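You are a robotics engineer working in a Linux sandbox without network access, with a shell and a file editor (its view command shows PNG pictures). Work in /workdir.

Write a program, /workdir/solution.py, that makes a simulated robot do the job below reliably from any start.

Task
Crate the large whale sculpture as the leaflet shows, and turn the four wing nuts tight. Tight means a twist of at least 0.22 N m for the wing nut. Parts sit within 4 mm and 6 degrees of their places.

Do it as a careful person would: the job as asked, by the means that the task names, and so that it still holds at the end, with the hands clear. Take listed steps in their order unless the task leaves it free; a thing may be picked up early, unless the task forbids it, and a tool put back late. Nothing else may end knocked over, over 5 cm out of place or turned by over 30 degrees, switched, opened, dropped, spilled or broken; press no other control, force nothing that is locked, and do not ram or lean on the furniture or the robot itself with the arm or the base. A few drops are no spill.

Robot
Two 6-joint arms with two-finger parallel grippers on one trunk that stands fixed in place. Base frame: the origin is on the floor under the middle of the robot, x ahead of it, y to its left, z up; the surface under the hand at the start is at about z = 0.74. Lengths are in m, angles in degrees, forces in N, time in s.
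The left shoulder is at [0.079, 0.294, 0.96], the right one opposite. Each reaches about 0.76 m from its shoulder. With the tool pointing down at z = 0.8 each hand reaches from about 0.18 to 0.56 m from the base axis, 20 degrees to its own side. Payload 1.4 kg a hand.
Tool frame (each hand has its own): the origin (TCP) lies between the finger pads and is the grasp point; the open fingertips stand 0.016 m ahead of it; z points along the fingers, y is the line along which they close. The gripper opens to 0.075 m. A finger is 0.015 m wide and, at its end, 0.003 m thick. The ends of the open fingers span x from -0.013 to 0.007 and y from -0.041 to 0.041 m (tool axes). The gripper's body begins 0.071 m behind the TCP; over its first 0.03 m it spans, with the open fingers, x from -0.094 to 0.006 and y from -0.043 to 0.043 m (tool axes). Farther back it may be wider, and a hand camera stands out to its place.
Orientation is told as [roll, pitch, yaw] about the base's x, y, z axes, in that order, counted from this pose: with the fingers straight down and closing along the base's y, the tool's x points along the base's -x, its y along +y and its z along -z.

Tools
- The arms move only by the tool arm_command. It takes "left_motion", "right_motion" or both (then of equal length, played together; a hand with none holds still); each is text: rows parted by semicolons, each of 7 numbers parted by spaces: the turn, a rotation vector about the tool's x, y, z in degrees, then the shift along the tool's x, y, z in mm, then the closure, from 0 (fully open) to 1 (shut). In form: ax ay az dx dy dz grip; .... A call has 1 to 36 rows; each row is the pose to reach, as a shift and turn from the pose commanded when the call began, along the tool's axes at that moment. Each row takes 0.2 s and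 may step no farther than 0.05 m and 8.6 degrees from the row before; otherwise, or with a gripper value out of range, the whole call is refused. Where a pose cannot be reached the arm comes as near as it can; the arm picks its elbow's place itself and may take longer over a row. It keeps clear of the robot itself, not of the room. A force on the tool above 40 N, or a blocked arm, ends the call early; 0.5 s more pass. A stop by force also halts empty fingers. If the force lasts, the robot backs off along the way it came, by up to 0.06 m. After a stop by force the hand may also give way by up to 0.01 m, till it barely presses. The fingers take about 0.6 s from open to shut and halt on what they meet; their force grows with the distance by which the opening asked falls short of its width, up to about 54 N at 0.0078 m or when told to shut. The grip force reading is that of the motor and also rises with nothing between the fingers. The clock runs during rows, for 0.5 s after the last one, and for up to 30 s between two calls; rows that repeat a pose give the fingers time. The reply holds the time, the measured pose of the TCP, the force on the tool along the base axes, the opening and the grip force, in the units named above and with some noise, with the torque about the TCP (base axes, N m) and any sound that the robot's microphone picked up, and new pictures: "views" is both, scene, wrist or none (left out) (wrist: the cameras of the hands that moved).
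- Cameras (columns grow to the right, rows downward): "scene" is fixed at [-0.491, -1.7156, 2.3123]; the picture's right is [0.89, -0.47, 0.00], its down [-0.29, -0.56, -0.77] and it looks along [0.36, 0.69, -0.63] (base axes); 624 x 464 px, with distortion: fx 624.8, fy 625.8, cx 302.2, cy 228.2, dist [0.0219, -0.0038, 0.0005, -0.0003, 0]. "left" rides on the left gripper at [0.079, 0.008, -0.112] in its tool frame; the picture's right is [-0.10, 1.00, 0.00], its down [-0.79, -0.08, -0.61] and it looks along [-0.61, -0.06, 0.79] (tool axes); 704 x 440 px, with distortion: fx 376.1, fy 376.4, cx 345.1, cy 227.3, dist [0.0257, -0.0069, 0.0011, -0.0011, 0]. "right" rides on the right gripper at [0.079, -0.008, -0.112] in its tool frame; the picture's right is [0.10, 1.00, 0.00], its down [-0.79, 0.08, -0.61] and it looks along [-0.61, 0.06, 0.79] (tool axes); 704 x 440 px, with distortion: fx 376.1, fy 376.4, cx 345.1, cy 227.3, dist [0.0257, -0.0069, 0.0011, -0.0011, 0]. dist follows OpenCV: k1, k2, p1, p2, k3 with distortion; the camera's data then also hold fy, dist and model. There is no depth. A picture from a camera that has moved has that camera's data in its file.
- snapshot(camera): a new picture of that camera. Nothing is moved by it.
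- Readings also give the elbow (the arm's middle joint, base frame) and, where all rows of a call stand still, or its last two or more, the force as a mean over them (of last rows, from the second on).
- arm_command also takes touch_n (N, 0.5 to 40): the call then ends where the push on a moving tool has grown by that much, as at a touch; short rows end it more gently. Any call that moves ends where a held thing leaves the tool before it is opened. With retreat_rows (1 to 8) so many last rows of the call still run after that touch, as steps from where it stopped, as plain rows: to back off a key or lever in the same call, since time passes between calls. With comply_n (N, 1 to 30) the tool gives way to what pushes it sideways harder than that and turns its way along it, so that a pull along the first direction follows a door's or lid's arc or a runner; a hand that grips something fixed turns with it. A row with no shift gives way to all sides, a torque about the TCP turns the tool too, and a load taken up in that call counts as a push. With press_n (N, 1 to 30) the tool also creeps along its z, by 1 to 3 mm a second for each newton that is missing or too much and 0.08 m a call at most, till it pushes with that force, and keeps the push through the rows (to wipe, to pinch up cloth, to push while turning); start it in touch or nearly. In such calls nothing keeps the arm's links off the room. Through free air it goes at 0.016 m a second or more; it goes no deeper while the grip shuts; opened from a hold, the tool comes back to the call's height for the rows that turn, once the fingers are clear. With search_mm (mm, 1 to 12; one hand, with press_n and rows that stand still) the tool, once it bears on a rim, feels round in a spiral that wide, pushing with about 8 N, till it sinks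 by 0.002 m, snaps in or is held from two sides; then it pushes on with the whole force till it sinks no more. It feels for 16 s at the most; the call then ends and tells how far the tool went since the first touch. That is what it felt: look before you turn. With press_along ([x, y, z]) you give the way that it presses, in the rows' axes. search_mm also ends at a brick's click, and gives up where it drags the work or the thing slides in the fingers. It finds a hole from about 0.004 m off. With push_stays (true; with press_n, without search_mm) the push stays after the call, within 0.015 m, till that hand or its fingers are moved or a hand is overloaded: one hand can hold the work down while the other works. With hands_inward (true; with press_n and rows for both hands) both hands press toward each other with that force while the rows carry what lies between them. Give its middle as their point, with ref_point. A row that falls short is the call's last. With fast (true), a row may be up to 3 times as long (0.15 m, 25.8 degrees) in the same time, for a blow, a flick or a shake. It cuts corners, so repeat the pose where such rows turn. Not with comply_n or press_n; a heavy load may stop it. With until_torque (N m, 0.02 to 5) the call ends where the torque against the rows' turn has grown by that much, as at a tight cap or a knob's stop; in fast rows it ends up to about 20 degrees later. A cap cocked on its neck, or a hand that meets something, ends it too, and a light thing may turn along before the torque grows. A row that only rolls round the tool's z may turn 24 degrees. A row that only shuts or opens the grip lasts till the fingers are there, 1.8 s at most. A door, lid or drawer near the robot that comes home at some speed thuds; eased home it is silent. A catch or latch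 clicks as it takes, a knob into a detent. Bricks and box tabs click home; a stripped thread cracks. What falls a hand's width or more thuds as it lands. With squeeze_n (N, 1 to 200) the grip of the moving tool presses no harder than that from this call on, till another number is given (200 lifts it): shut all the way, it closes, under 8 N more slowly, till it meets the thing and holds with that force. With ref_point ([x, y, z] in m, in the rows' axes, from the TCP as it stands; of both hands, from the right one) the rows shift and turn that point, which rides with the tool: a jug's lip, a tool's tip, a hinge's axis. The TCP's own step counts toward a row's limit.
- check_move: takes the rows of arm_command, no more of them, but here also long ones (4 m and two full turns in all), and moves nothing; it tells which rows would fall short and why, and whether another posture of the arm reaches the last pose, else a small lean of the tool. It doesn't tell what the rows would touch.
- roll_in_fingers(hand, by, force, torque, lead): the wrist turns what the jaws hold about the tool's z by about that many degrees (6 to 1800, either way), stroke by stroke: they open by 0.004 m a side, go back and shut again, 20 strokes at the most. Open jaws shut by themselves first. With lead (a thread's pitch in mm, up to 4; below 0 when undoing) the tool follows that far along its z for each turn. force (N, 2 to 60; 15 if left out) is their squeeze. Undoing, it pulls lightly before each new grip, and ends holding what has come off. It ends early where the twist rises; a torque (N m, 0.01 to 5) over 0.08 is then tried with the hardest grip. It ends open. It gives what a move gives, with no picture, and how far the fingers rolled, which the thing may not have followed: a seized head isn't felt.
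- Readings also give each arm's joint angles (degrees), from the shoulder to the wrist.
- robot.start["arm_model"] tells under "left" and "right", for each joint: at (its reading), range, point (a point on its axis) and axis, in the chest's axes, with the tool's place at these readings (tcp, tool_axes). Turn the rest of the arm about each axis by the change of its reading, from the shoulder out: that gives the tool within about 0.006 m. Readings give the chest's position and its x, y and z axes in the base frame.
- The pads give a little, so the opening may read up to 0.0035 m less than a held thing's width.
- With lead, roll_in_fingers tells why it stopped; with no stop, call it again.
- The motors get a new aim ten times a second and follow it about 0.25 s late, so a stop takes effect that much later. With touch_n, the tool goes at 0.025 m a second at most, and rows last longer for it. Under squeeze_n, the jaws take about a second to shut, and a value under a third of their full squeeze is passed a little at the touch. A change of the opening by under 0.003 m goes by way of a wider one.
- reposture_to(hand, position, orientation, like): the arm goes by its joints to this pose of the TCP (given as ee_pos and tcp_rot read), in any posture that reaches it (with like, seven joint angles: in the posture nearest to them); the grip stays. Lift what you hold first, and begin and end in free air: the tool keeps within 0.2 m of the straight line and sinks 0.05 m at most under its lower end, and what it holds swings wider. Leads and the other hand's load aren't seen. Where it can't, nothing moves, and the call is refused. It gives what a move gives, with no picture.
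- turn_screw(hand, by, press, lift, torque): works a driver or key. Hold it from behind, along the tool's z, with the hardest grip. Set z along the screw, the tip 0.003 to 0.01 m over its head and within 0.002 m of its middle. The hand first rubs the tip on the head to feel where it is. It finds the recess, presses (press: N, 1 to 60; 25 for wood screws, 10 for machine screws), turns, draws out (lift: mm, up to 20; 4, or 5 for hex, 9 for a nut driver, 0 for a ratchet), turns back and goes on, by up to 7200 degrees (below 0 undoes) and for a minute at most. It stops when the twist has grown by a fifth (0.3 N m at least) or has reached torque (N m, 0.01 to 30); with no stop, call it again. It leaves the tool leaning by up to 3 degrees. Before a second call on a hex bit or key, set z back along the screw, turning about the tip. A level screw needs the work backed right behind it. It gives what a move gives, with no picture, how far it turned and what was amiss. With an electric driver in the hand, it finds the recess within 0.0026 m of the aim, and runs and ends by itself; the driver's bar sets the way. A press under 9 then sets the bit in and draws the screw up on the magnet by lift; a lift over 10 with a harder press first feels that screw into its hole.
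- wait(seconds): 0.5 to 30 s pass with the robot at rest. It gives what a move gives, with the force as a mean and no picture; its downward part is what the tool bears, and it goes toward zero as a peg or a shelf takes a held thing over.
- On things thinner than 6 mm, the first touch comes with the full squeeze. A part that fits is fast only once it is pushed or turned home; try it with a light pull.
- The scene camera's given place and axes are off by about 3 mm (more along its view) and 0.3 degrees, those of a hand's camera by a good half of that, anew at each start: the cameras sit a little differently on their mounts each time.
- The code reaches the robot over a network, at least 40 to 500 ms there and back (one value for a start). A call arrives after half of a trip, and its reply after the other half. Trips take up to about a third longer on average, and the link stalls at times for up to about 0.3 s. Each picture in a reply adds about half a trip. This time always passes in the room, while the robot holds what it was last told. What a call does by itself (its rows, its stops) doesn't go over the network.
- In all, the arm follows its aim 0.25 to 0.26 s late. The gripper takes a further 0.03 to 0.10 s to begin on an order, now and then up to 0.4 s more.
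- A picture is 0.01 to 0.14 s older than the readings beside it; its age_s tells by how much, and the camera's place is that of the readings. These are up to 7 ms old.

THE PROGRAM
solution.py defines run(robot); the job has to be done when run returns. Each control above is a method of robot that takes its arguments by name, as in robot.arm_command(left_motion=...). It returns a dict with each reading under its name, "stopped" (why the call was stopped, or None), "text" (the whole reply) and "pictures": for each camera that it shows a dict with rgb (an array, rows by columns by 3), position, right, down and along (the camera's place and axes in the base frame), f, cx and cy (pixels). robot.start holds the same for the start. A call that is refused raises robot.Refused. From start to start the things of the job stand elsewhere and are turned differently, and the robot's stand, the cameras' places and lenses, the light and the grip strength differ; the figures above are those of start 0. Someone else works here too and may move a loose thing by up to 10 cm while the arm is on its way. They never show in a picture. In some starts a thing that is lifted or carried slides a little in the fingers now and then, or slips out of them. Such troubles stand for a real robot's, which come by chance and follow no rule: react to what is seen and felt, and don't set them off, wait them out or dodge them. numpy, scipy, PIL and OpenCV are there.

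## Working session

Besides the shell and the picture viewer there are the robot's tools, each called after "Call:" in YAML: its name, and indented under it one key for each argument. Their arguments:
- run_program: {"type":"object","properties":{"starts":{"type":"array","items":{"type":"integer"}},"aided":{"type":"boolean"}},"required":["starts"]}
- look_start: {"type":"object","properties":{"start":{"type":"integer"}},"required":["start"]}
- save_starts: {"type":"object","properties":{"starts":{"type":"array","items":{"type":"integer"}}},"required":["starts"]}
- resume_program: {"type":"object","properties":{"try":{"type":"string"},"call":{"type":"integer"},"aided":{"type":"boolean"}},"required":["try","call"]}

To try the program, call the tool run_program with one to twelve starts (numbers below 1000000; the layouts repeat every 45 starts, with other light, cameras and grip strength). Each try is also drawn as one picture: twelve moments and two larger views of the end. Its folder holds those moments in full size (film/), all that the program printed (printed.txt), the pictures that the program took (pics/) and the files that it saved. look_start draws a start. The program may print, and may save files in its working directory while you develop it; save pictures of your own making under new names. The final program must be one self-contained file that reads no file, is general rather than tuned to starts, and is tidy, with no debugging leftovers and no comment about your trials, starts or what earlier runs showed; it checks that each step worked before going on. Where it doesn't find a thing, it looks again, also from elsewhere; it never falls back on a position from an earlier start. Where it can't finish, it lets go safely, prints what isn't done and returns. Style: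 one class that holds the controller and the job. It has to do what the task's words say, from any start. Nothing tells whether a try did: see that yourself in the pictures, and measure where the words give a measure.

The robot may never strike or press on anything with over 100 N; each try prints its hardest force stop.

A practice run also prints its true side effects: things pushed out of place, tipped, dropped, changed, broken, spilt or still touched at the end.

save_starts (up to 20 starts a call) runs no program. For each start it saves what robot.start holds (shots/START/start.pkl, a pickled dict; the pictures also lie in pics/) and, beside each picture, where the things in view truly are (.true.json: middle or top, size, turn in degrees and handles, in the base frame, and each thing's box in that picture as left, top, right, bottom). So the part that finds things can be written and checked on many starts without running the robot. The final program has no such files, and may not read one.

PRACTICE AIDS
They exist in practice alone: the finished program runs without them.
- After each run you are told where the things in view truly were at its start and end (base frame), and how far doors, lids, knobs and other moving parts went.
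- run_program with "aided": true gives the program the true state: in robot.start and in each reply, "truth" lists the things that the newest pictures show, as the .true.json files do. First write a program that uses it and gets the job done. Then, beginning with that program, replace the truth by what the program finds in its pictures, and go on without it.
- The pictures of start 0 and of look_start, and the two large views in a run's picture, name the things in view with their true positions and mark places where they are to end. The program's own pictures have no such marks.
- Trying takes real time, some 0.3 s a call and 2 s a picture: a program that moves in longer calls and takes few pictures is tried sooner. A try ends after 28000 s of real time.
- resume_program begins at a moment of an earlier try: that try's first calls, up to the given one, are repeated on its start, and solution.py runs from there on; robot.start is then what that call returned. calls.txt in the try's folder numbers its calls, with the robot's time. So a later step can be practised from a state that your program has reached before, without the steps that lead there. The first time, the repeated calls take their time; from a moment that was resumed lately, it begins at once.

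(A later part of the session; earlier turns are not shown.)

```bash
cd /workdir && cat src/h_plan.py
```

```text
    # ------------------------------------------------------------ choosing grasps

    def reach_costs(self, arm, tools, rise, care):
        """How awkward it is to hold something at these tool poses, to lift it by rise and to back off from it.
        With more care, postures near the ends of the joints' range cost more."""
        costs = np.full(tools.shape[:-2], np.inf)
        wrists = apply(tools, (-0.044, 0, -0.1663))
        some = ((tools[..., 2, 2] < 0.1) & (apply(tools, (0.083, 0, -0.118))[..., 2] > (TABLE + 15) * MM)
                & (norm(wrists - self.frames(arm)[0][:3, 3]) < 0.62))
        some[some] = np.isfinite(strain(joints_for(arm.side, inv(self.root(arm)) @ tools[some]), -12))
        if some.any():
            rise = np.broadcast_to(rise, some.shape)[some]
            poses = np.array([tools[some], shifted(tools[some], np.outer(rise, EZ)), tools[some] @ pose(EZ * -STANDOFF)])
            postures = self.readings_for(arm, poses)
            twisted = np.abs(postures - postures[0]).max((0, 2)) > 60 * DEG
            worst = strain(postures).max(0)
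            costs[some] = np.where(twisted, np.inf, worst + care * worst ** 2 + 0.5 * (1 + tools[some][:, 2, 2]))
        return costs

    def room_costs(self, arm, tools, openings, rise, scenery, least):
        """How tight it is for the hand at these tool poses, on the way to them and on the way up from them."""
        poses = [tools @ pose(EZ * -back) for back in np.linspace(0, STANDOFF, 4)]
        poses += [shifted(tools, np.outer(rise * up, EZ)) for up in np.linspace(0, 1, 2 + int(rise.max() / 0.02))[1:]]
        openings = openings - np.where(np.arange(len(poses)) < 4, 0, PLAY)[:, None]
        gaps = self.clearance(arm, self.readings_for(arm, np.array(poses)), openings, scenery, beside=PARKED).min(0)
        return np.select([gaps > 1 * MM, gaps > least], [2 * np.maximum(1 - gaps / (8 * MM), 0) ** 2, SQUEEZE + 4 - gaps / MM], np.inf)

    def make_table(self, thing, arms, tools, openings, rise, extra, care=1, least=1 * MM):
        """Choices of a tool pose, in rows and columns; the room for the hand is checked only for the promising ones."""
        arms, openings, rise, extra = (np.broadcast_to(a, tools.shape[:2]) for a in (arms, openings, rise, extra))
        table = Record(thing=thing, arms=arms, tools=tools, openings=openings, rise=rise, least=least, costs=extra.copy(),
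                       checked=np.zeros(arms.shape, bool))
        for a, arm in enumerate(self.arms):
            own = (arms == a) & np.isfinite(extra)
            table.costs[own] += self.reach_costs(arm, tools[own], rise[own], care)
        return table

    def cheapest(self, tables, extra=0.0, without=()):
        """The column for which the tables' best rows cost the least together: that cost, the column and those rows."""
        while True:
            totals = extra + sum(table.costs.min(0) for table in tables)
            columns = np.argsort(totals)[:min(30, np.isfinite(totals).sum())]
            if not len(columns):
                return np.inf, 0, [0] * len(tables)
            rows = [table.costs[:, columns].argmin(0) for table in tables]
            if all(table.checked[row[0], columns[0]] for table, row in zip(tables, rows)):
                return totals[columns[0]], columns[0], [row[0] for row in rows]
            for table, row in zip(tables, rows):
                self.check_room(table, row, columns, without)

    def check_room(self, table, rows, columns, without=()):
        for a, arm in enumerate(self.arms):
            own = (table.arms[rows, columns] == a) & ~table.checked[rows, columns]
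            at = rows[own], columns[own]
            if own.any():
                scenery = self.obstacles(table.thing, *without)
                table.costs[at] += self.room_costs(arm, table.tools[at], table.openings[at], table.rise[at], scenery, table.least)
                table.checked[at] = True

    def lift_of(self, thing):
        """How far straight up a thing has to be taken to be free."""
        shape, heights = thing.part.shape, np.arange(5, 140, 5) * MM
        points = apply(self.where(thing), np.vstack([shape.edges[::4, :3], shape.tubes[::4, :3]])) + heights[:, None, None] * EZ
        near = gaps_to(self.scenery(thing), points, 0.0, 5 * MM).min(1) < 4 * MM
        return max(20 * MM, heights[near].max(initial=0) + 8 * MM)

    def ways_out(self, thing):
        """The table for picking a thing up: a row for each skew, a column for each arm and grasp."""
        part, tools, openings, extra = thing.part, [], [], []
        for skew in [skew for skew in part.skews if norm((thing.T[:3, :3] @ skew)[:2]) < (44 if part is self.kit.nut else 31) * DEG]:
            G = pose(part.pinches, turn(skew)) @ shifted(part.grasps, -part.pinches)
            opening = np.minimum(part.widths + PLAY + norm(skew) * part.spans, OPEN)
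            middles, radii = spread_hand(self.right.balls, opening - 0.5 * PLAY)
            clear = (gaps_to([(part.shape, pose())], apply(G, middles), radii, 1 * MM).min(1) > 0) | (norm(skew) == 0)
            clear &= (np.abs(skew) < part.most_skew + 0.1 * DEG).all(1)
            turned = thing.T @ G @ inv(part.grasps)
            if norm(skew) and abs(thing.T[2, :3] @ unit(skew)) > 0.9:
                corners = apply(turned[clear], part.shape.edges[::12, :3])
                clear[clear] = gaps_to(self.obstacles(thing), corners, 0.0, 5 * MM).min(1, initial=1.0) > 2 * MM
            tools.append(thing.T @ G)
            openings.append(opening)
            extra.append(np.where(clear, norm(skew) * 5 + (norm(skew) > 0), np.inf))
        return self.make_table(thing, np.repeat([0, 1], len(part.grasps)), np.tile(tools, (1, 2, 1, 1)), np.tile(openings, 2),
                               self.lift_of(thing), np.tile(extra + part.costs, 2) + thing.grudges, least=-3 * MM)

    def ways_in(self, thing, seat):
        """The table for putting a thing in its seat: a row for each way round and each pose at which it may be let go."""
        part = thing.part
        turns = about(2, np.arange(0, 180, 15) * DEG) if part is self.kit.nut else [pose()]
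        ends = [Record(way=T @ twin, drop=drop, lean=lean) for drop, lean in seat.releases for T in turns for twin in part.twins]
        targets = np.array([self.in_mouth(seat.T, seat, end.drop - seat.rise, end.lean) @ end.way for end in ends])
        drops, leans = np.array([[[end.drop], [abs(end.lean)]] for end in ends]).transpose(1, 0, 2)
        extra = drops / (20 * MM) + (drops > 0) + leans / (3 * DEG) + np.tile(np.where(part.rough, np.inf, part.costs), 2)
        table = self.make_table(thing, np.repeat([0, 1], len(part.grasps)), np.tile(targets[:, None] @ part.grasps, (1, 2, 1, 1)),
                                np.tile(part.widths + PLAY, 2), seat.rise - drops + 8 * MM, extra, care=8)
        table.ends = ends
        return table

    @staticmethod
    def in_mouth(T, seat, height, lean):
        """The pose of a part whose seat is at T, at a height over the seat's mouth and leaning on its rim."""
        return shifted(T, EZ * seat.rise) @ about(0, lean) @ pose(EZ * height)

    def make_move(self, cost, out, column, **goal):
        """A move that picks a thing up and takes it to a seat, to a spot or to the other hand."""
        row = np.where(out.checked, out.costs, np.inf)[:, column].argmin()
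        return Record(cost=cost, thing=out.thing, arm=self.arms[out.arms[row, column]], opening=out.openings[row, column],
                      reach=inv(out.thing.T) @ out.tools[row, column], grasp=column % len(out.thing.part.grasps),
                      lift=out.rise[row, column], **{"seat": None, "spot": None, "meeting": None, **goal})

    def move_to_seat(self, out, seat, way):
        cost, column, rows = self.cheapest([out, way])
        return self.make_move(cost, out, column, seat=seat, end=way.ends[rows[1]])

    def spots(self, thing, rest):
        """Poses at which the thing could stay for a while in this way of resting, with the cost of each."""
        shape = thing.part.shape
        places = grid(np.array([(self.bench[0, 0] + 0.04, -0.42), (0.2, 0.46)]), 25 * MM, TABLE * MM)
        tries = shifted(about(2, np.arange(0, 360, 15) * DEG) @ rest, places[:, None]).reshape(-1, 4, 4)
        skin = np.vstack([shape.core[:10], shape.edges[::1 + len(shape.edges) // 40, :3]])
        for points in (skin[:4], skin):
            points = apply(tries, points)
            gaps = np.minimum(gaps_to([(self.room, pose()), *self.obstacles(thing)], points, 0.0, 30 * MM),
                              points[..., 0] - self.bench[0, 0] - 10 * MM).min(1)
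            tries, gaps = tries[gaps > 10 * MM], gaps[gaps > 10 * MM]
        return tries, 1 - gaps / (30 * MM)

    def good_columns(self, table, count=12, standing=False):
        """For each arm, some well-differing columns of a table that have room for the hand; with standing, only those whose
        grasp lets the part be stood on the bench."""
        part = table.thing.part
        middles, radii = spread_hand(self.right.balls, part.widths + PLAY)
        barred = np.tile(np.where(standing & ((apply(part.grasps, middles)[..., 2] - radii).min(1) < 0), np.inf, 0), 2)
        columns = np.flatnonzero(np.isfinite(table.costs.min(0) + barred))
        for _ in range(3):
            self.check_room(table, table.costs[:, columns].argmin(0), columns)
        costs = np.where(table.checked, table.costs, np.inf).min(0) + barred
        return [a * len(part.grasps) + k for a, own in enumerate(costs.reshape(2, -1)) for k in varied(part.grasps, own, count)]

    def move_to_spot(self, out, ways, firsts):
        """The first of two moves to the seats of ways: the thing is picked up by one of the columns firsts and stood on the bench."""
        thing, part = out.thing, out.thing.part
        spots, extra = self.spots(thing, pose())
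        halves = [[(column, np.where(out.checked, out.costs, np.inf)[:, column].min()) for column in firsts],
                  [(column, way.costs[:, column].min()) for way in ways for column in self.good_columns(way, 8, True)]]
        if not all(halves) or not len(spots):
            return NO_MOVE
        tables = []
        for half in halves:
            columns, costs = map(np.array, zip(*half))
            arms, grasps = np.divmod(columns, len(part.grasps))
            tables.append(self.make_table(thing, arms[:, None], spots @ part.grasps[grasps, None], part.widths[grasps, None] + PLAY,
                                          20 * MM, (costs + 0.5 * part.costs[grasps])[:, None]))
        cost, spot, rows = self.cheapest(tables, extra)
        return self.make_move(cost + (9 if self.is_slat(part) else 3) + 3 * thing.stopovers, out, firsts[rows[0]], spot=spots[spot])

    def handy_spot(self, thing, arm, held, width, rest, shun=EZ):
        """The cost and the pose of the best open spot, near a shoulder and away from the point shun, at which an arm can leave
        a thing in this way of resting. held is the thing's pose in the tool's frame."""
        spots, extra = self.spots(thing, rest)
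        if not len(spots):
            return np.inf, None
        far = np.min([norm(spots[:, :2, 3] - self.frames(each)[0][:2, 3]) for each in self.arms], 0)
        extra = 2 * extra + 12 * np.abs(far - 0.33) + np.where(norm(spots[:, :3, 3] - shun) < 0.22, np.inf, 0)
        table = self.make_table(thing, int(arm is self.right), spots[None] @ inv(held), width + PLAY, 20 * MM, 0.0)
        cost, spot, _ = self.cheapest([table], extra)
        return cost, spots[spot]

    def move_aside(self, thing, shun=EZ):
        """A move that takes a thing, turned as it comes up, to where it is easy to reach, and out of the way of the point shun."""
        out, part, moves = self.ways_out(thing), thing.part, [NO_MOVE]
        for column in self.good_columns(out, 3):
            move = self.make_move(np.where(out.checked, out.costs, np.inf)[:, column].min(), out, column)
            held = inv(part.grasps[move.grasp])
            rest = grounded(part.shape, (thing.T @ move.reach @ held)[:3, :3])
            cost, move.spot = self.handy_spot(thing, move.arm, held, part.widths[move.grasp], rest, shun)
            move.cost += cost + 6
            moves.append(move)
        return cheaper(*moves)

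    def move_by_hands(self, out, seats, ways):
        """A move in which one hand picks a thing up and passes it to the other, which takes it to one of the seats."""
        part, count = out.thing.part, len(out.thing.part.grasps)
        firsts = np.array(self.good_columns(out, 14), int)
        seconds = [(k, column) for k, way in enumerate(ways) for column in self.good_columns(way, 28)]
        if not len(firsts) or not seconds:
            return NO_MOVE
        columns, meetings = np.r_[firsts, [column for _, column in seconds]], self.meetings(part)
        own = np.r_[np.where(out.checked, out.costs, np.inf).min(0)[firsts], [ways[k].costs[:, c].min() for k, c in seconds]]
        arms, grasps = np.divmod(columns, count)
        costs = own[:, None] + self.make_table(out.thing, arms[:, None], meetings @ part.grasps[grasps, None], 0.0, 0.0, 0.0).costs
        options = []
        for i in range(len(firsts)):
            for j in np.flatnonzero(arms != arms[i]):
                if j >= len(firsts) and np.isfinite(totals := costs[i] + costs[j]).any():
                    options += [(totals[m], i, j, m) for m in np.argsort(totals)[:2] if np.isfinite(totals[m])]
        apart = {}
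        for cost, i, j, m in sorted(options):
            giver, taker = self.arms[arms[i]], self.arms[arms[j]]
            if (i, j) not in apart:
                apart[i, j] = self.hands_apart(part, giver, grasps[i], grasps[j])
            if apart[i, j]:
                q, p = (self.readings_for(arm, meetings[m] @ part.grasps[grasps[k]]) for arm, k in ((giver, i), (taker, j)))
                if min(self.clearance(giver, q, 0.02, self.obstacles(), beside=p),
                       self.clearance(taker, p, 0.02, self.obstacles(), beside=q)) > -12 * MM:
                    k, column = seconds[j - len(firsts)]
                    return self.make_move(cost + 3, out, firsts[i], meeting=meetings[m], second=grasps[j], seat=seats[k],
                                          end=ways[k].ends[ways[k].costs[:, column].argmin()])
        return NO_MOVE

    def meetings(self, part):
        """Poses of a part, in the air before the robot, at which it could pass from hand to hand."""
        turns = Rotation.random(700, random_state=0).as_matrix()
        middle = np.mean([self.frames(arm)[0][:3, 3] for arm in self.arms], 0) * (1, 1, 0)
        return np.concatenate([pose(middle + place - turns @ part.shape.middle, turns)
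                               for place in ((0.28, 0, 0.19), (0.28, 0.09, 0.17), (0.36, 0.03, 0.22))])

    def hands_apart(self, part, giver, first, second):
        """Whether two hands can hold a part by these grasps together, and each come and go while the other holds it."""
        hands = []
        for arm, k in ((giver, first), (self.other(giver), second)):
            middles, radii = spread_hand(arm.balls, part.widths[k] + np.array([0, PLAY, PLAY]))
            hands.append((apply(part.grasps[k] @ pose(np.outer((0, 0.3, 1), EZ) * -STANDOFF), middles), radii))
        (a, ra), (b, rb) = hands
        wanted = (ra + np.where(ra > 7 * MM, 6, 2) * MM)[:, None] + rb + np.where(rb > 7 * MM, 6, 2) * MM
        return all((cdist(a[i], b[j]) > wanted).all() for i, j in ((0, 0), (0, 1), (0, 2), (1, 0), (2, 0)))

    def spot_for(self, arm):
        """A pose on the bench at which the arm can leave the thing that it holds, standing if that can be."""
        thing = arm.held
        for rest in [*thing.part.twins, grounded(thing.part.shape, self.where(thing)[:3, :3])]:
            cost, spot = self.handy_spot(thing, arm, thing.T, thing.width, rest)
            if np.isfinite(cost):
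                return spot
        raise RuntimeError("there is no room to put the " + thing.part.name + " down")

    def loose_near(self, thing):
        """The loose parts round a thing, the nearest first."""
        loose = [other for other in self.things if len(other.part.grasps) and not other.seat and other is not thing]
        return sorted(loose, key=lambda other: norm(other.T[:3, 3] - thing.T[:3, 3]))[:6]

    def pick_cost(self, thing, without=()):
        return self.cheapest([self.ways_out(thing)], 0, without)[0]

    def move_blocker(self, thing):
        """A move that takes away a loose neighbour which keeps the hands from the thing."""
        near = self.loose_near(thing)
        costs = np.minimum([self.pick_cost(thing, near[:count]) for count in range(len(near) + 1)], 3 * SQUEEZE)
        for k in np.argsort(np.diff(costs)):
            if costs[k + 1] < costs[k] - SQUEEZE / 2:
                move = self.move_aside(near[k], thing.T[:3, 3])
                if np.isfinite(move.cost):
                    return move
        return NO_MOVE

    def plan(self, seats):
        """The next move toward filling these seats, which all take the same part."""
        outs = [self.ways_out(thing) for thing in self.of_kind(seats[0].part) if not thing.seat]
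        ways = [self.ways_in(outs[0].thing, seat) for seat in seats]
        for out in outs:
            out.ways = [Record(**{**vars(way), "thing": out.thing, "costs": way.costs.copy(), "checked": way.checked.copy()})
                        for way in ways]
        moves = [[self.move_to_seat(out, seat, way) for seat, way in zip(seats, out.ways)] for out in outs]
        pairs = zip(*linear_sum_assignment([[min(move.cost, 9 + move.cost / 20, 20) for move in row] for row in moves]))
        best = min((moves[i][j] for i, j in pairs), key=lambda move: move.cost - 4 * (move.seat.T[0, 3] > 0))
        if best.cost > 6:
            best = cheaper(best, *[self.move_to_spot(out, out.ways, self.good_columns(out, standing=True)) for out in outs])
        if best.cost > (8 if self.is_slat(seats[0].part) else SQUEEZE):
            best = cheaper(best, *[self.move_by_hands(out, seats, out.ways) for out in outs])
        for out in outs:
            if best.cost > SQUEEZE and any(np.isfinite(way.costs.min()) for way in out.ways):
                best = cheaper(best, self.move_blocker(out.thing))
                best = best if np.isfinite(best.cost) else self.move_aside(out.thing)
        return best

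    def plan_ahead(self, seats):
        """A move, if one is needed, that fetches a part before these seats are filled and bar the way to it."""
        empty = [seat for step in self.steps.values() for seat in step if not seat.thing]
        for thing in [thing for thing in self.things if len(thing.part.grasps) and not thing.seat and not thing.lost]:
            near = self.loose_near(thing)
            with self.imagined(seats):
                cost_then = self.pick_cost(thing, near)
            if cost_then > SQUEEZE and self.pick_cost(thing, near) < cost_then - 1:
                out, own = self.ways_out(thing), [seat.part is thing.part for seat in empty].index(True)
                move = self.move_blocker(thing) if self.cheapest([out])[0] > SQUEEZE else NO_MOVE
                if move is NO_MOVE:
                    firsts = self.good_columns(out, standing=True)
                    with self.imagined(empty[:own]):
                        move = self.move_to_spot(out, [self.ways_in(thing, empty[own])], firsts)
                move = move if np.isfinite(move.cost) else self.move_aside(thing)
                if np.isfinite(move.cost):
                    return move
        return None

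    @contextmanager
    def imagined(self, seats):
        """Plans made within this reckon with these seats as filled."""
        self.ghosts = [(seat.part.shape, seat.T) for seat in seats]
        try:
            yield
        finally:
            self.ghosts = []
```

```bash
cd /workdir && head -c 29500 src/i_carry.py
```

```text
    # ------------------------------------------------------------ picking up

    def loosen(self, thing, cov):
        """Widens the filter's doubt about a thing that may have moved."""
        self.P[thing.at:thing.at + 6, thing.at:thing.at + 6] += cov

    def slipping(self, thing, shift_mm, turn_deg):
        """The covariance of a held thing's sliding between the pads, which is mostly downward."""
        down = self.tool(thing.arm)[2, :3]
        axes = turn(EY * np.arctan2(down[0], down[2]))
        A = adjoint(inv(thing.T) @ pose(apply(thing.T, thing.pinch)))
        return A @ spread(np.array([0.4, 0.1, 1]) * shift_mm, np.array([0.1, 1, 0.1]) * turn_deg, axes) @ A.T

    def look(self, arm, thing):
        """Takes a picture and corrects the filter by the base and by what is seated near the thing."""
        view = self.picture(arm)
        self.track(view, self.base)
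        marks = [t for t in self.things if t.seat and among(t.part, (self.kit.post, self.kit.lid)) and t is not thing]
        for mark in sorted(marks, key=lambda t: norm(t.T[:3, 3] - self.where(thing)[:3, 3]))[:2]:
            self.track(view, mark)
        return view

    def masks_for(self, views, thing):
        """Brings the views' places up to date, and gives the part of each in which the thing may show."""
        for view in views:
            view.T = self.tool(view.arm) @ view.arm.mount
        return [view.free & 1 - self.cover(view, thing) for view in views]

    def search(self, views, thing, cov, guesses=(), likely=None):
        """Searches the views widely for a thing, round where it is thought to be and round other guesses; likely is a pose
        that stands unless another is clearly better. The filter follows the outcome; tells whether that is a sure find."""
        shape, others, fits = thing.part.shape, self.scenery(thing), []
        masks = self.masks_for(views, thing)

        def fit_near(T, cov, searches):
            starts = [climb(lambda tries, blur: self.support(views, shape, tries, blur, masks), T, cov * size, blurs)[0]
                      for size, blurs in searches]
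            found = [fit_shape(views, shape, T, cov, others, (3, 2, 2), start) for start in [T, *starts]]
            for fit in found:
                step = offset(T, fit.T)
                fit.merit = fit.share * fit.seen / (fit.seen + 10) - 0.005 * step @ np.linalg.solve(cov, step)
            return found

        if likely is not None:
            snug = spread(thing.part.snug[:3], thing.part.snug[3:])
            favourite = max(fit_near(likely, snug, [(1, (2, 1))]), key=lambda fit: fit.merit)
            favourite.merit += 0.1
            fits.append(favourite)
        cov = cov + spread(0.3, 0.1)
        for T in [self.where(thing), *guesses] if not fits or favourite.merit < 0.95 else ():
            fits += [fit for fit in fit_near(T, cov, ((0.2, (4, 2, 1)), (1, (8, 4, 2, 1)), (1, (4, 2, 1))))
                     if gaps_to(others, apply(fit.T, shape.edges[::2, :3]), 0.0, 1 * MM).min() > -2.2 * MM]
        best = max(fits, key=lambda fit: fit.merit, default=Record(share=0.0))
        self.note(views[0].arm, "search %s" % ["%.2f/%.0f" % (f.share, f.seen) for f in fits[:1] + [best] if f.share], np.zeros(0))
        favoured = likely is not None and best is favourite
        if best.share < (0.52 if favoured else 0.6) or best.seen < 10:
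            return False
        self.reset(thing, inv(self.tool(thing.arm)) @ best.T if thing.arm else best.T, snug if favoured else cov, thing.arm)
        return favoured or self.agree([self.track(view, thing, start=self.where(thing)) for view in views])

    @staticmethod
    def agree(fits):
        """Whether some view has found the thing and none that shows it well has failed to."""
        return any(fit.found for fit in fits) and all(fit.share > 0.68 or fit.seen < 25 for fit in fits)

    def check_bench(self, view, but):
        """Marks the loose things that ought to be in the view and are not."""
        for thing in self.things:
            if len(thing.part.grasps) and thing is not but and not thing.seat and not thing.arm:
                if norm(thing.T[:3, 3] - view.T[:3, 3]) < 0.35:
                    fit = self.track(view, thing)
                    thing.lost = not fit.found if fit.found or fit.seen > 40 and fit.share < 0.4 else thing.lost

    def is_gone(self, view, thing):
        """Tracks a loose thing, and tells whether the view shows that it is no longer there."""
        fit = self.track(view, thing)
        bare = self.colours(view)["mat"][cells(view, project(view, apply(thing.T, thing.part.shape.core)))].mean() > 0.1
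        rough_fit = thing.part is self.kit.whale and fit.share > 0.4 and not bare
        return not fit.found and not rough_fit and fit.seen > 12

    def pick(self, move):
        """Comes to the thing in two looks, grips it and lifts it."""
        arm, thing, part = move.arm, move.thing, move.thing.part
        first = thing.T
        self.make_room(arm, self.readings_for(arm, np.array([shifted(first @ move.reach, EZ * up) for up in (0, move.lift)])))
        near = first @ move.reach @ pose(EZ * -STANDOFF)
        far = self.readings_for(arm, shifted(near @ pose(np.outer((-0.05, -0.025, 0), EZ)), EZ * 0.04))
        for q in far[np.isfinite(strain(far)) & (self.clearance(arm, far, OPEN, self.obstacles()) > 15 * MM)][:1]:
            self.travel(arm, q, OPEN)
            view = self.look(arm, thing)
            self.loosen(thing, self.resting(thing.T, 1, 1))
            thing.lost = self.is_gone(view, thing)
            self.check_bench(view, thing)
            if any(t.lost and norm(t.T[:3, 3] - first[:3, 3]) < 0.2 for t in self.things):
                raise RuntimeError("something near the " + part.name + " has moved")
        self.travel(arm, self.readings_for(arm, thing.T @ move.reach @ pose(EZ * -STANDOFF)), move.opening)
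        view = self.look(arm, thing)
        self.loosen(thing, self.resting(thing.T, 0.3, 0.3))
        thing.lost = self.is_gone(view, thing)
        if thing.lost:
            raise RuntimeError("the " + part.name + " is not where it was")
        goal = thing.T @ move.reach
        self.settle(arm, goal @ pose(EZ * -STANDOFF), 2.5 * MM, tries=1)
        if self.slide(arm, goal, 10 * MM) not in (None, FELL_SHORT) or self.settle(arm, goal, 0.8 * MM, tries=2) > 5 * MM:
            self.slide(arm, goal @ pose(EZ * -STANDOFF))
            thing.lost = True
            raise RuntimeError("the hand met something on its way to the " + part.name)
        seen = inv(self.tool(arm)) @ thing.T
        self.set_opening(arm, 0.0)
        if arm.width < 0.75 * part.widths[move.grasp] - 2 * MM:
            self.set_opening(arm, move.opening)
            self.back_off(arm)
            thing.lost = True
            raise RuntimeError("the fingers did not get hold of the " + part.name)
        self.claim(arm, thing, move.grasp)
        self.slide(arm, shifted(self.tool(arm), EZ * move.lift), 12 * MM)
        if arm.width > thing.width + 2 * MM:
            self.reset(thing, seen, spread(1.5, 5), arm)
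            raise RuntimeError("the " + part.name + " sits askew in the fingers")
        self.check_hold(arm, 1.0, 2.0)

    def claim(self, arm, thing, k):
        """The shut fingers are taken to have squared the thing between them, save a nut, which they hold by its round hub."""
        part, seen = thing.part, inv(self.tool(arm)) @ self.where(thing)
        thing.grasp, thing.pinch, thing.width, planned = part.grasps[k], part.pinches[k], part.widths[k], inv(part.grasps[k])
        by_hub = part is self.kit.nut and 10 * MM < thing.width < 20 * MM
        shift = (apply(seen, thing.pinch) - apply(planned, thing.pinch)) * (1, 0, 1)
        askew = rotvec(seen[:3, :3] @ planned[:3, :3].T)
        yaw = np.clip(askew @ planned[:3, 2], -20 * DEG, 20 * DEG) * by_hub
        held = shifted(swung(planned, askew * EY, apply(planned, thing.pinch)), shift) @ about(2, yaw)
        thing.seat, arm.held = None, thing
        self.reset(thing, held, spread(0.4, np.array([0.6, 0.6, 8 if by_hub else 0.6])), arm)
        self.loosen(thing, self.slipping(thing, 0.8, 1.0))

    def hand_over(self, giver, meeting, k):
        """Holds the thing out at the meeting pose, where the other hand takes it by its grasp k."""
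        taker, thing = self.other(giver), giver.held
        grasp, width = thing.part.grasps[k], thing.part.widths[k]
        self.park(taker)
        self.travel(giver, self.readings_for(giver, self.tool_for(giver, meeting)))
        self.check_hold(giver, 1.5, 3.0)
        self.travel(taker, self.readings_for(taker, self.where(thing) @ grasp @ pose(EZ * -1.5 * STANDOFF)), width + 1.3 * PLAY)
        for back in (0.7 * STANDOFF, 0):
            self.check_hold(giver, 0.3, 0.5, [giver, taker])
            self.slide(taker, self.where(thing) @ grasp @ pose(EZ * -back), 8 * MM)
        self.settle(taker, self.where(thing) @ grasp, 1 * MM, tries=2)
        self.set_opening(taker, 0.0)
        if not 0.75 * width - 2 * MM < taker.width < width + 2 * MM:
            self.set_opening(taker, width + 2 * PLAY)
            self.back_off(taker)
            raise RuntimeError("the " + taker.name + " hand did not get hold of the " + thing.part.name)
        giver.held = None
        self.claim(taker, thing, k)
        self.set_opening(giver, giver.width + 1.2 * PLAY)
        self.back_off(giver, 1.5 * STANDOFF)
        self.check_hold(taker, 1.5, 3.0, [giver, taker])

    def feel_hold(self, arm):
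        """Fingers that have shut altogether have lost their thing."""
        if arm.held and arm.width < 1.3 * MM:
            thing = self.drop_claim(arm)
            thing.lost = True
            raise RuntimeError("the " + thing.part.name + " has slipped out of the fingers")

    def check_hold(self, arm, shift_mm, turn_deg, cameras=None):
        """Makes sure that the arm still holds its thing, and sees how it now sits in the fingers."""
        thing, views = arm.held, [self.look(camera, arm.held) for camera in cameras or [arm]]
        self.feel_hold(arm)
        self.loosen(thing, self.slipping(thing, shift_mm, turn_deg))
        return self.agree([self.track(view, thing) for view in views]) or self.search(views, thing, self.slipping(thing, 4, 8))

    def drop_claim(self, arm):
        """The thing that the arm held is taken to stay where it is now."""
        thing, T = arm.held, self.where(arm.held)
        arm.held = None
        self.reset(thing, T, spread(1.0, 1.0))
        return thing

    # ------------------------------------------------------------ putting down

    @staticmethod
    def tool_for(arm, T):
        """The tool's pose that puts the held thing at T."""
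        return T @ inv(arm.held.T)

    def post_helper(self, arm, T, tools):
        """Brings the other hand's camera to where it sees the held thing at T from the side, clear of these tool poses.
        Gives the arms whose cameras then show the thing."""
        helper, part, beside = self.other(arm), arm.held.part, self.readings_for(arm, tools)
        points = apply(T, part.shape.middle + (part.shape.half + 2 * MM) * CUBE)
        points[:, 2] = np.clip(points[:, 2], points[:, 2].min() + 6 * MM, points[:, 2].min() + 30 * MM)
        own = unit(points.mean(0) - apply(tools[-1], arm.mount[:3, 3]))

        def slant(sights):
            end_on = (sights @ T[:3, 0]) ** 2 * self.is_slat(part)
            return 1.5 * (sights @ own) ** 2 + 3 * (sights[:, 2] + 0.55) ** 2 + 2.5 * end_on

        goal = None if part is self.kit.nut else self.vantage(helper, points, (0.2, 0.25, 0.31, 0.38, 0.46), slant, beside)
        if goal is not None:
            with suppress(RuntimeError):
                if norm(goal - helper.q) > 0:
                    self.travel(helper, goal, 0.0)
                return [helper, arm]
        self.make_room(arm, beside)
        return [arm]

    def is_slat(self, part):
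        return among(part, (self.kit.long, self.kit.short))

    def true_seat(self, seat):
        """A slat's place is between the grooves of its two posts, as they stand."""
        if not self.is_slat(seat.part):
            return seat.T
        ends = []
        for sign in (-1, 1):
            end = apply(seat.T, EX * sign * seat.part.shape.half[0])
            post = min(self.of_kind(self.kit.post), key=lambda t: norm(t.T[:2, 3] - end[:2]))
            grooves = apply(post.T, np.array([(x, y, z) for x, y in ((11, 0), (0, 11)) for z in (0, 95)]) * MM)
            ends.append(min(grooves, key=lambda p: norm(p - (*end[:2], POST_TOP * MM))))
        along = ends[1] - ends[0]
        return pose((*np.mean(ends, 0)[:2], seat.T[2, 3]), turn(EZ * np.arctan2(along[1], along[0])))

    def bear(self, arm, poses, points, forces):
        """Takes the held thing through poses, one a row, while it bears with forces on these points of each row."""
        tools = self.tool_for(arm, poses)
        torques = np.cross(points - tools[:, None, :3, 3], forces)
        if self.drive(arm, self.readings_for(arm, tools), push=np.c_[forces.sum(1), torques.sum(1)]):
            raise RuntimeError("the " + arm.name + " arm was stopped with the " + arm.held.part.name)

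    def bear_down(self, arm, poses, forces):
        self.bear(arm, poses, apply(poses, arm.held.part.shape.middle)[:, None], np.outer(forces, -EZ)[:, None])

    def misses(self, thing, seat, way):
        """Where the two ends of a held thing's foot are, relative to their places in the mouth of its seat."""
        ends = np.outer((-1, 1), EX) * (seat.part.shape.half[0] if seat.part is not self.kit.nut else 3 * MM)
        return apply(inv(self.in_mouth(self.true_seat(seat), seat, 0, 0)) @ self.where(thing) @ inv(way), ends) - ends

    def lift_out(self, arm, seat, way):
        self.slide(arm, shifted(self.tool(arm), EZ * max(8 * MM - self.misses(arm.held, seat, way)[:, 2].min(), 0)), 6 * MM)

    def dip_rows(self, seat, end, corner):
        """The poses in which a part goes into its seat by this lower corner first, and the points and forces with which it bears."""
        sx, sy = corner
        keys = np.cumsum(DIP[:, 0])
        rows = np.stack([np.interp(np.arange(keys[-1] + 1), keys, column) for column in DIP[:, 1:].T], 1)
        heights, gaps, short, share = np.maximum(rows[:, :2] * MM, -seat.rise), rows[:, 2:4] * MM, rows[:, 4] * MM, rows[:, 5]
        corners = seat.part.shape.half * [(sx, sy, 0), (-sx, sy, 0)]
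        length = norm(corners[0] - corners[1])
        T = (about(2, sx * sy * np.diff(gaps)[:, 0] / length) @ about(1, sx * np.diff(heights)[:, 0] / length)
             @ about(0, -sy * ROLL * share + end.lean * (1 - share)))
        T = shifted(T, corners[0] + np.c_[-sx * short, -sy * gaps[:, 0], heights[:, 0]] - apply(T, corners[0]))
        mouth = self.in_mouth(self.true_seat(seat), seat, 0, 0)
        forces = np.insert(rows[:, 6:], 3, 0, 1).reshape(-1, 2, 3) * (sx, sy, -1) @ mouth[:3, :3].T
        return mouth @ T @ end.way, apply(mouth @ T, corners), forces

    def dip_corners(self, arm, seat, end):
        """The corners by which the arm can bring its part into the seat, the handiest first."""
        corners, costs = [(sx, sy) for sx in (1, -1) for sy in (1, -1) if sy * end.lean <= 0], []
        for corner in corners:
            poses, points, _ = self.dip_rows(seat, end, corner)
            postures = self.readings_for(arm, self.tool_for(arm, poses[:-3:3]))
            gap = self.clearance(arm, postures, arm.width, self.obstacles(), beside=PARKED).min()
            lever = norm(points[0, 0] - apply(poses[0], arm.held.pinch))
            costs.append(strain(postures, -90).max() + max(6 - gap / MM, 0) / 3 + 5 * lever)
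        return [corners[k] for k in np.argsort(costs) if costs[k] < min(costs) + 1.5]

    def dip(self, arm, seat, end, cameras, corners):
        """Feeds a flat part into its seat. The joints stick and slip by more than its play, so it is tipped, set in by one
        corner and pushed against the seat's walls, and only then righted."""
        thing, depth = arm.held, min(0.66 * seat.rise, 6 * MM)
        for attempt in range(6):
            poses, points, forces = self.dip_rows(seat, end, corners[attempt % len(corners)])
            if attempt:
                self.lift_out(arm, seat, end.way)
                self.slide(arm, self.tool_for(arm, shifted(poses[0], EZ * 4 * MM)), 8 * MM)
                self.check_hold(arm, 0.5, 1.0, cameras)
            levers = norm((points - apply(poses, thing.pinch)[:, None]) * (1, 1, 0))
            forces[..., 2] *= np.minimum(1, 0.09 / levers)
            self.bear(arm, poses, points, forces)
            felt = self.misses(thing, seat, end.way)
            self.note(arm, "felt", felt)
            self.check_hold(arm, 0.5, 1.0, cameras)
            miss = self.misses(thing, seat, end.way)
            self.note(arm, "dip %s" % (corners[attempt % len(corners)],), miss)
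            wedged = seat.part is self.kit.cradle and (felt + miss)[:, 2].max() < -1.6 * MM
            if (wedged or (miss[:, 2] < -depth).all()) and (np.abs(miss[:, :2]) < 3.5 * MM).all():
                return
        raise RuntimeError("the " + thing.part.name + " does not go into its place")

    def peck(self, arm, seat, way, cameras):
        """Sets a part lightly on its rods, again and again and round about the aim, till it goes on."""
        thing, lead, mouth, nut = arm.held, np.zeros(3), self.in_mouth(seat.T, seat, 0, 0), seat.part is self.kit.nut
        shares, sunk = np.array([0, 0, 0.2, 0.4, 0.6, 0.75, 0.9, 1, 1]), -2 * MM
        for attempt in range(25):
            miss = self.misses(thing, seat, way)
            self.note(arm, "peck", miss)
            centred = np.abs(miss[:, :2]).max() < (5 if nut else 3) * MM - 0.3 * miss[:, 2].max()
            if attempt and centred and (miss[:, 2] < sunk).all() and (not nut or self.is_caught(arm)):
                return
            if attempt and nut:
                sunk = np.clip(miss[:, 2].mean() - 3.3 * MM, sunk, 0.5 * MM)
            miss = self.misses(thing, seat, way)
            if not attempt or np.abs(miss[:, :2]).max() > 7 * MM:
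                if attempt:
                    self.lift_out(arm, seat, way)
                self.slide(arm, self.tool_for(arm, shifted(mouth @ way, EZ * 5 * MM)), 6 * MM)
                self.check_hold(arm, 0.15, 0.15, cameras)
                miss = self.misses(thing, seat, way)
            aside = turn(EZ * 2.4 * attempt) @ EX * 0.3 * MM * np.sqrt(max(attempt - 2, 0) % 14)
            poses = mouth @ pose(aside + lead + np.outer(4 - 7 * shares, EZ) * MM) @ way
            poses[0] = shifted(self.where(thing), EZ * max(3 * MM - miss[:, 2].min(), 0))
            self.bear_down(arm, poses, np.clip(2.5 * shares - 1.5, 0, 1) * 3)
            if self.misses(thing, seat, way)[:, 2].mean() < -1.5 * MM or attempt % 3 == 2:
                self.check_hold(arm, 0.5, 1.0, cameras)
            astray = np.clip(self.misses(thing, seat, way).mean(0) - aside, -2.5 * MM, 2.5 * MM)
            lead = np.clip(lead - 0.35 * astray * (1, 1, 0), -3 * MM, 3 * MM)
        raise RuntimeError("the " + thing.part.name + " does not go into its place")

    def is_caught(self, arm):
        """Whether the held thing has gone on a rod: the arm then cannot swing it aside."""
        before = self.where(arm.held)[:3, 3]
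        swing = np.eye(6)[0] * 14 * MM / norm((before - self.frames(arm)[0][:3, 3])[:2])
        swing *= (1, -1)[self.clearance(arm, arm.q + np.outer((1, -1), swing), arm.width, self.obstacles()).argmax()]
        self.drive(arm, arm.q + np.outer((0, 0.3, 0.6, 1, 1), swing), push=np.r_[-1.0 * EZ, 0, 0, 0])
        self.note(arm, "swing", (self.where(arm.held)[:3, 3] - before)[None])
        return norm((self.where(arm.held)[:3, 3] - before)[:2]) < 4.5 * MM

    def note(self, *arguments):
        pass

    def let_go(self, arm, play=0.7 * PLAY):
        """Opens the fingers a little and draws them back."""
        self.set_opening(arm, arm.held.width + play)
        self.drop_claim(arm)
        self.back_off(arm)

    def back_off(self, arm, far=STANDOFF):
        path = self.line(arm, self.tool(arm) @ pose(EZ * -far))
        self.follow(arm, path, 10 * MM)
        self.arrive(arm, path[-1])

    def put_in(self, arm, seat, end):
        """Carries the held thing to its seat and lets it go there."""
        thing, middle = arm.held, seat.part.shape.middle
        way = end.way @ about(2, yaw_of(thing.grasp @ thing.T) * (seat.part is self.kit.nut))
        corners = self.dip_corners(arm, seat, end) if self.is_slat(seat.part) or seat.part is self.kit.cradle else None
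        above = shifted(self.dip_rows(seat, end, corners[0])[0][0], EZ * 6 * MM) if corners else shifted(seat.T @ way, EZ * (seat.rise + 12 * MM))
        hover, low = self.tool_for(arm, above), self.tool_for(arm, self.in_mouth(seat.T, seat, end.drop - seat.rise, end.lean) @ way)
        self.travel(arm, self.readings_for(arm, hover))
        cameras = self.post_helper(arm, shifted(seat.T @ way, EZ * seat.rise), np.array([low, low @ pose(EZ * -STANDOFF), hover]))
        self.check_hold(arm, 1.5, 3.0, cameras)
        if seat.part is self.kit.whale:
            self.slide(arm, self.tool_for(arm, shifted(seat.T, EZ * 6 * MM)), 6 * MM)
            self.check_hold(arm, 0.3, 0.5, cameras)
        elif corners:
            self.dip(arm, seat, end, cameras, corners)
        else:
            self.peck(arm, seat, way, cameras)
        top = (apply(self.where(thing), middle) - apply(seat.T, middle))[2]
        heights = np.r_[np.linspace(top, end.drop, 2 + int(abs(top - end.drop) / (5 * MM)))[1:], [end.drop] * 4]
        poses = np.array([self.in_mouth(self.true_seat(seat), seat, height - seat.rise, end.lean) @ way for height in heights])
        self.bear_down(arm, poses, np.r_[np.zeros(len(heights) - 4), 1.5, 3, 3, 0] * (end.drop == 0))
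        self.note(arm, "bottom", offset(poses[-1], self.where(thing)).reshape(2, 3) * [[1], [MM / DEG]])
        if seat.part is self.kit.nut:
            return self.start_thread(arm, seat, way)
        self.let_go(arm)
        self.confirm(thing, seat, cameras)
        for _ in range(5):
            if self.is_stuck(thing, seat):
                self.confirm(thing, seat, [self.tamp(thing, seat)])

    def confirm(self, thing, seat, cameras):
        """Sees where a thing that was let go has come to rest, and counts its seat as filled if that is the place."""
        shape, slat = thing.part.shape, self.is_slat(thing.part)
        most = 18 if slat else 5 if thing.part is self.kit.cradle else 0
        heights = np.arange(0, apply(thing.T, shape.middle)[2] - apply(seat.T, shape.middle)[2] + 5 * MM, 2.5 * MM)
        pitches = pose(shape.middle) @ about(1, np.arange(-most, most + 1) * DEG) @ pose(-shape.middle)
        for other in self.of_kind(self.kit.post) if slat else ():
            self.loosen(other, spread(0.3, 0.5))
        for other in [None, *self.arms]:
            if other and not self.look_at(other, apply(seat.T, shape.middle + shape.half * CUBE), (0.25, 0.32, 0.4)):
                continue
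            views = [self.look(camera, thing) for camera in ([other] if other else cameras)]
            place = self.true_seat(seat)
            hung = shifted(place @ pitches, np.outer(np.r_[0, heights], EZ)[:, None]).reshape(-1, 4, 4)
            hung = hung[varied(hung, -self.support(views, shape, hung, 2, self.masks_for(views, thing)), 3)]
            thing.lost = not self.search(views, thing, spread(2.0, 3.0), hung, place)
            self.note(cameras[-1], "left", np.array([apply(thing.T, shape.middle) - apply(place, shape.middle), thing.T[2, :3] * MM / DEG]))
            if not thing.lost and self.sits(thing, seat):
                self.reset(thing, thing.T, spread(0.3, 0.3))
                thing.seat, seat.thing = seat, thing
                return
            if other and self.is_stuck(thing, seat):
                return

    def is_stuck(self, thing, seat):
        """Whether the thing is a slat that is in the grooves of its seat, but not down."""
        astray = apply(inv(seat.T) @ thing.T, thing.part.shape.middle)[:2]
        return self.is_slat(thing.part) and not thing.lost and not thing.seat and norm(astray) < 6 * MM and abs(thing.T[2, 1]) < 0.2

    def tamp(self, thing, seat):
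        """Presses with shut fingertips on the higher end of a stuck slat; gives the arm that did it."""
        shape = thing.part.shape
        points = apply(thing.T, shape.middle + (shape.half - (30 * MM, shape.half[1], 4.5 * MM)) * CUBE)
        top = points[points[:, 2].argmax()]
        depth = np.clip(top[2] - seat.T[2, 3] - 39.5 * MM, 0, 25 * MM)
        turns = np.array([tool_turn(heading, tilt, yaw) for heading in range(-90, 91, 15) for tilt in range(5, 46, 10)
                          for yaw in range(-120, 121, 30)])
        tips = apply(pose(R=turns), np.array([(x, y, 16) for x in (6.5, -5) for y in (3, -3)]) * MM)
        weights = np.exp(-tips[..., 2:] / (1.5 * MM))
        tools = pose(top - EZ * depth - (tips * weights).sum(1) / weights.sum(1), turns)
        table = self.make_table(thing, np.repeat([0, 1], len(tools)), np.tile(tools, (1, 2, 1, 1)), PLAY, depth + 14 * MM, 0.0, 4)
        cost, column, _ = self.cheapest([table])
        if not np.isfinite(cost):
            raise RuntimeError("no hand can press the stuck slat down")
        arm, goal = self.arms[column // len(tools)], table.tools[0, column]
        above = shifted(goal, EZ * (depth + 14 * MM))
        self.travel(arm, self.readings_for(arm, above), 0.0)
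        self.look(arm, thing)
        self.settle(arm, above, 1 * MM, tries=2)
        poses = shifted(goal, np.outer(np.r_[np.linspace(depth + 10 * MM, 0, 8), 0, 0, 0], EZ))
        self.drive(arm, self.readings_for(arm, poses), push=np.outer(np.r_[np.zeros(8), 2, 4, 4], np.r_[-EZ, 0, 0, 0]))
        self.note(arm, "tamp", np.array([top, (self.tool(arm) - goal)[:3, 3]]))
        self.slide(arm, above)
        return arm

    def sits(self, thing, seat):
        """Whether the thing is at the seat's place, in any of its poses that look alike."""
        part, T = thing.part, thing.T
        turned = min(norm(offset(seat.T @ twin, T)[3:]) for twin in part.twins)
        return norm(apply(T, part.shape.middle) - apply(seat.T, part.shape.middle)) < 3.2 * MM and turned < seat.slant

    def put_down(self, arm, spot):
        """Leaves the held thing on the bench."""
        thing = arm.held
        self.travel(arm, self.readings_for(arm, self.tool_for(arm, shifted(spot, EZ * 18 * MM))))
        self.check_hold(arm, 1.5, 3.0)
        self.bear_down(arm, shifted(spot, np.outer((14, 9, 5, 2, 0, 0, 0, 0, 0), EZ) * MM), (0, 0, 0, 0, 0.5, 1.5, 2, 2, 0.5))
        self.note(arm, "down", offset(spot, self.where(thing)).reshape(2, 3) * [[1], [MM / DEG]])
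        self.let_go(arm, PLAY * (2 if self.clearance(arm, arm.q, thing.width + 2 * PLAY, self.obstacles()) > 1 * MM else 1))
        self.reset(thing, pose((*thing.T[:2, 3], spot[2, 3]), spot[:3, :3]), self.resting(spot, 2, 2))
        thing.lost = self.is_gone(self.look(arm, thing), thing)
        thing.stopovers += 1

    def carry(self, move):
        """Makes a move; if it fails, its grasp and those like it are less welcome from then on."""
        arm, grasps = move.arm, move.thing.part.grasps
        try:
            self.pick(move)
            if move.meeting is not None:
                self.hand_over(arm, move.meeting, move.second)
                arm = self.other(arm)
            if move.seat:
                self.put_in(arm, move.seat, move.end)
            else:
                self.put_down(arm, move.spot)
        except RuntimeError:
            apart = norm(offset(grasps[move.grasp], grasps) / np.repeat([0.03, 25 * DEG], 3))
            move.thing.grudges.reshape(2, -1)[int(move.arm is self.right)] += 4 * np.exp(-apart ** 2)
            raise
```

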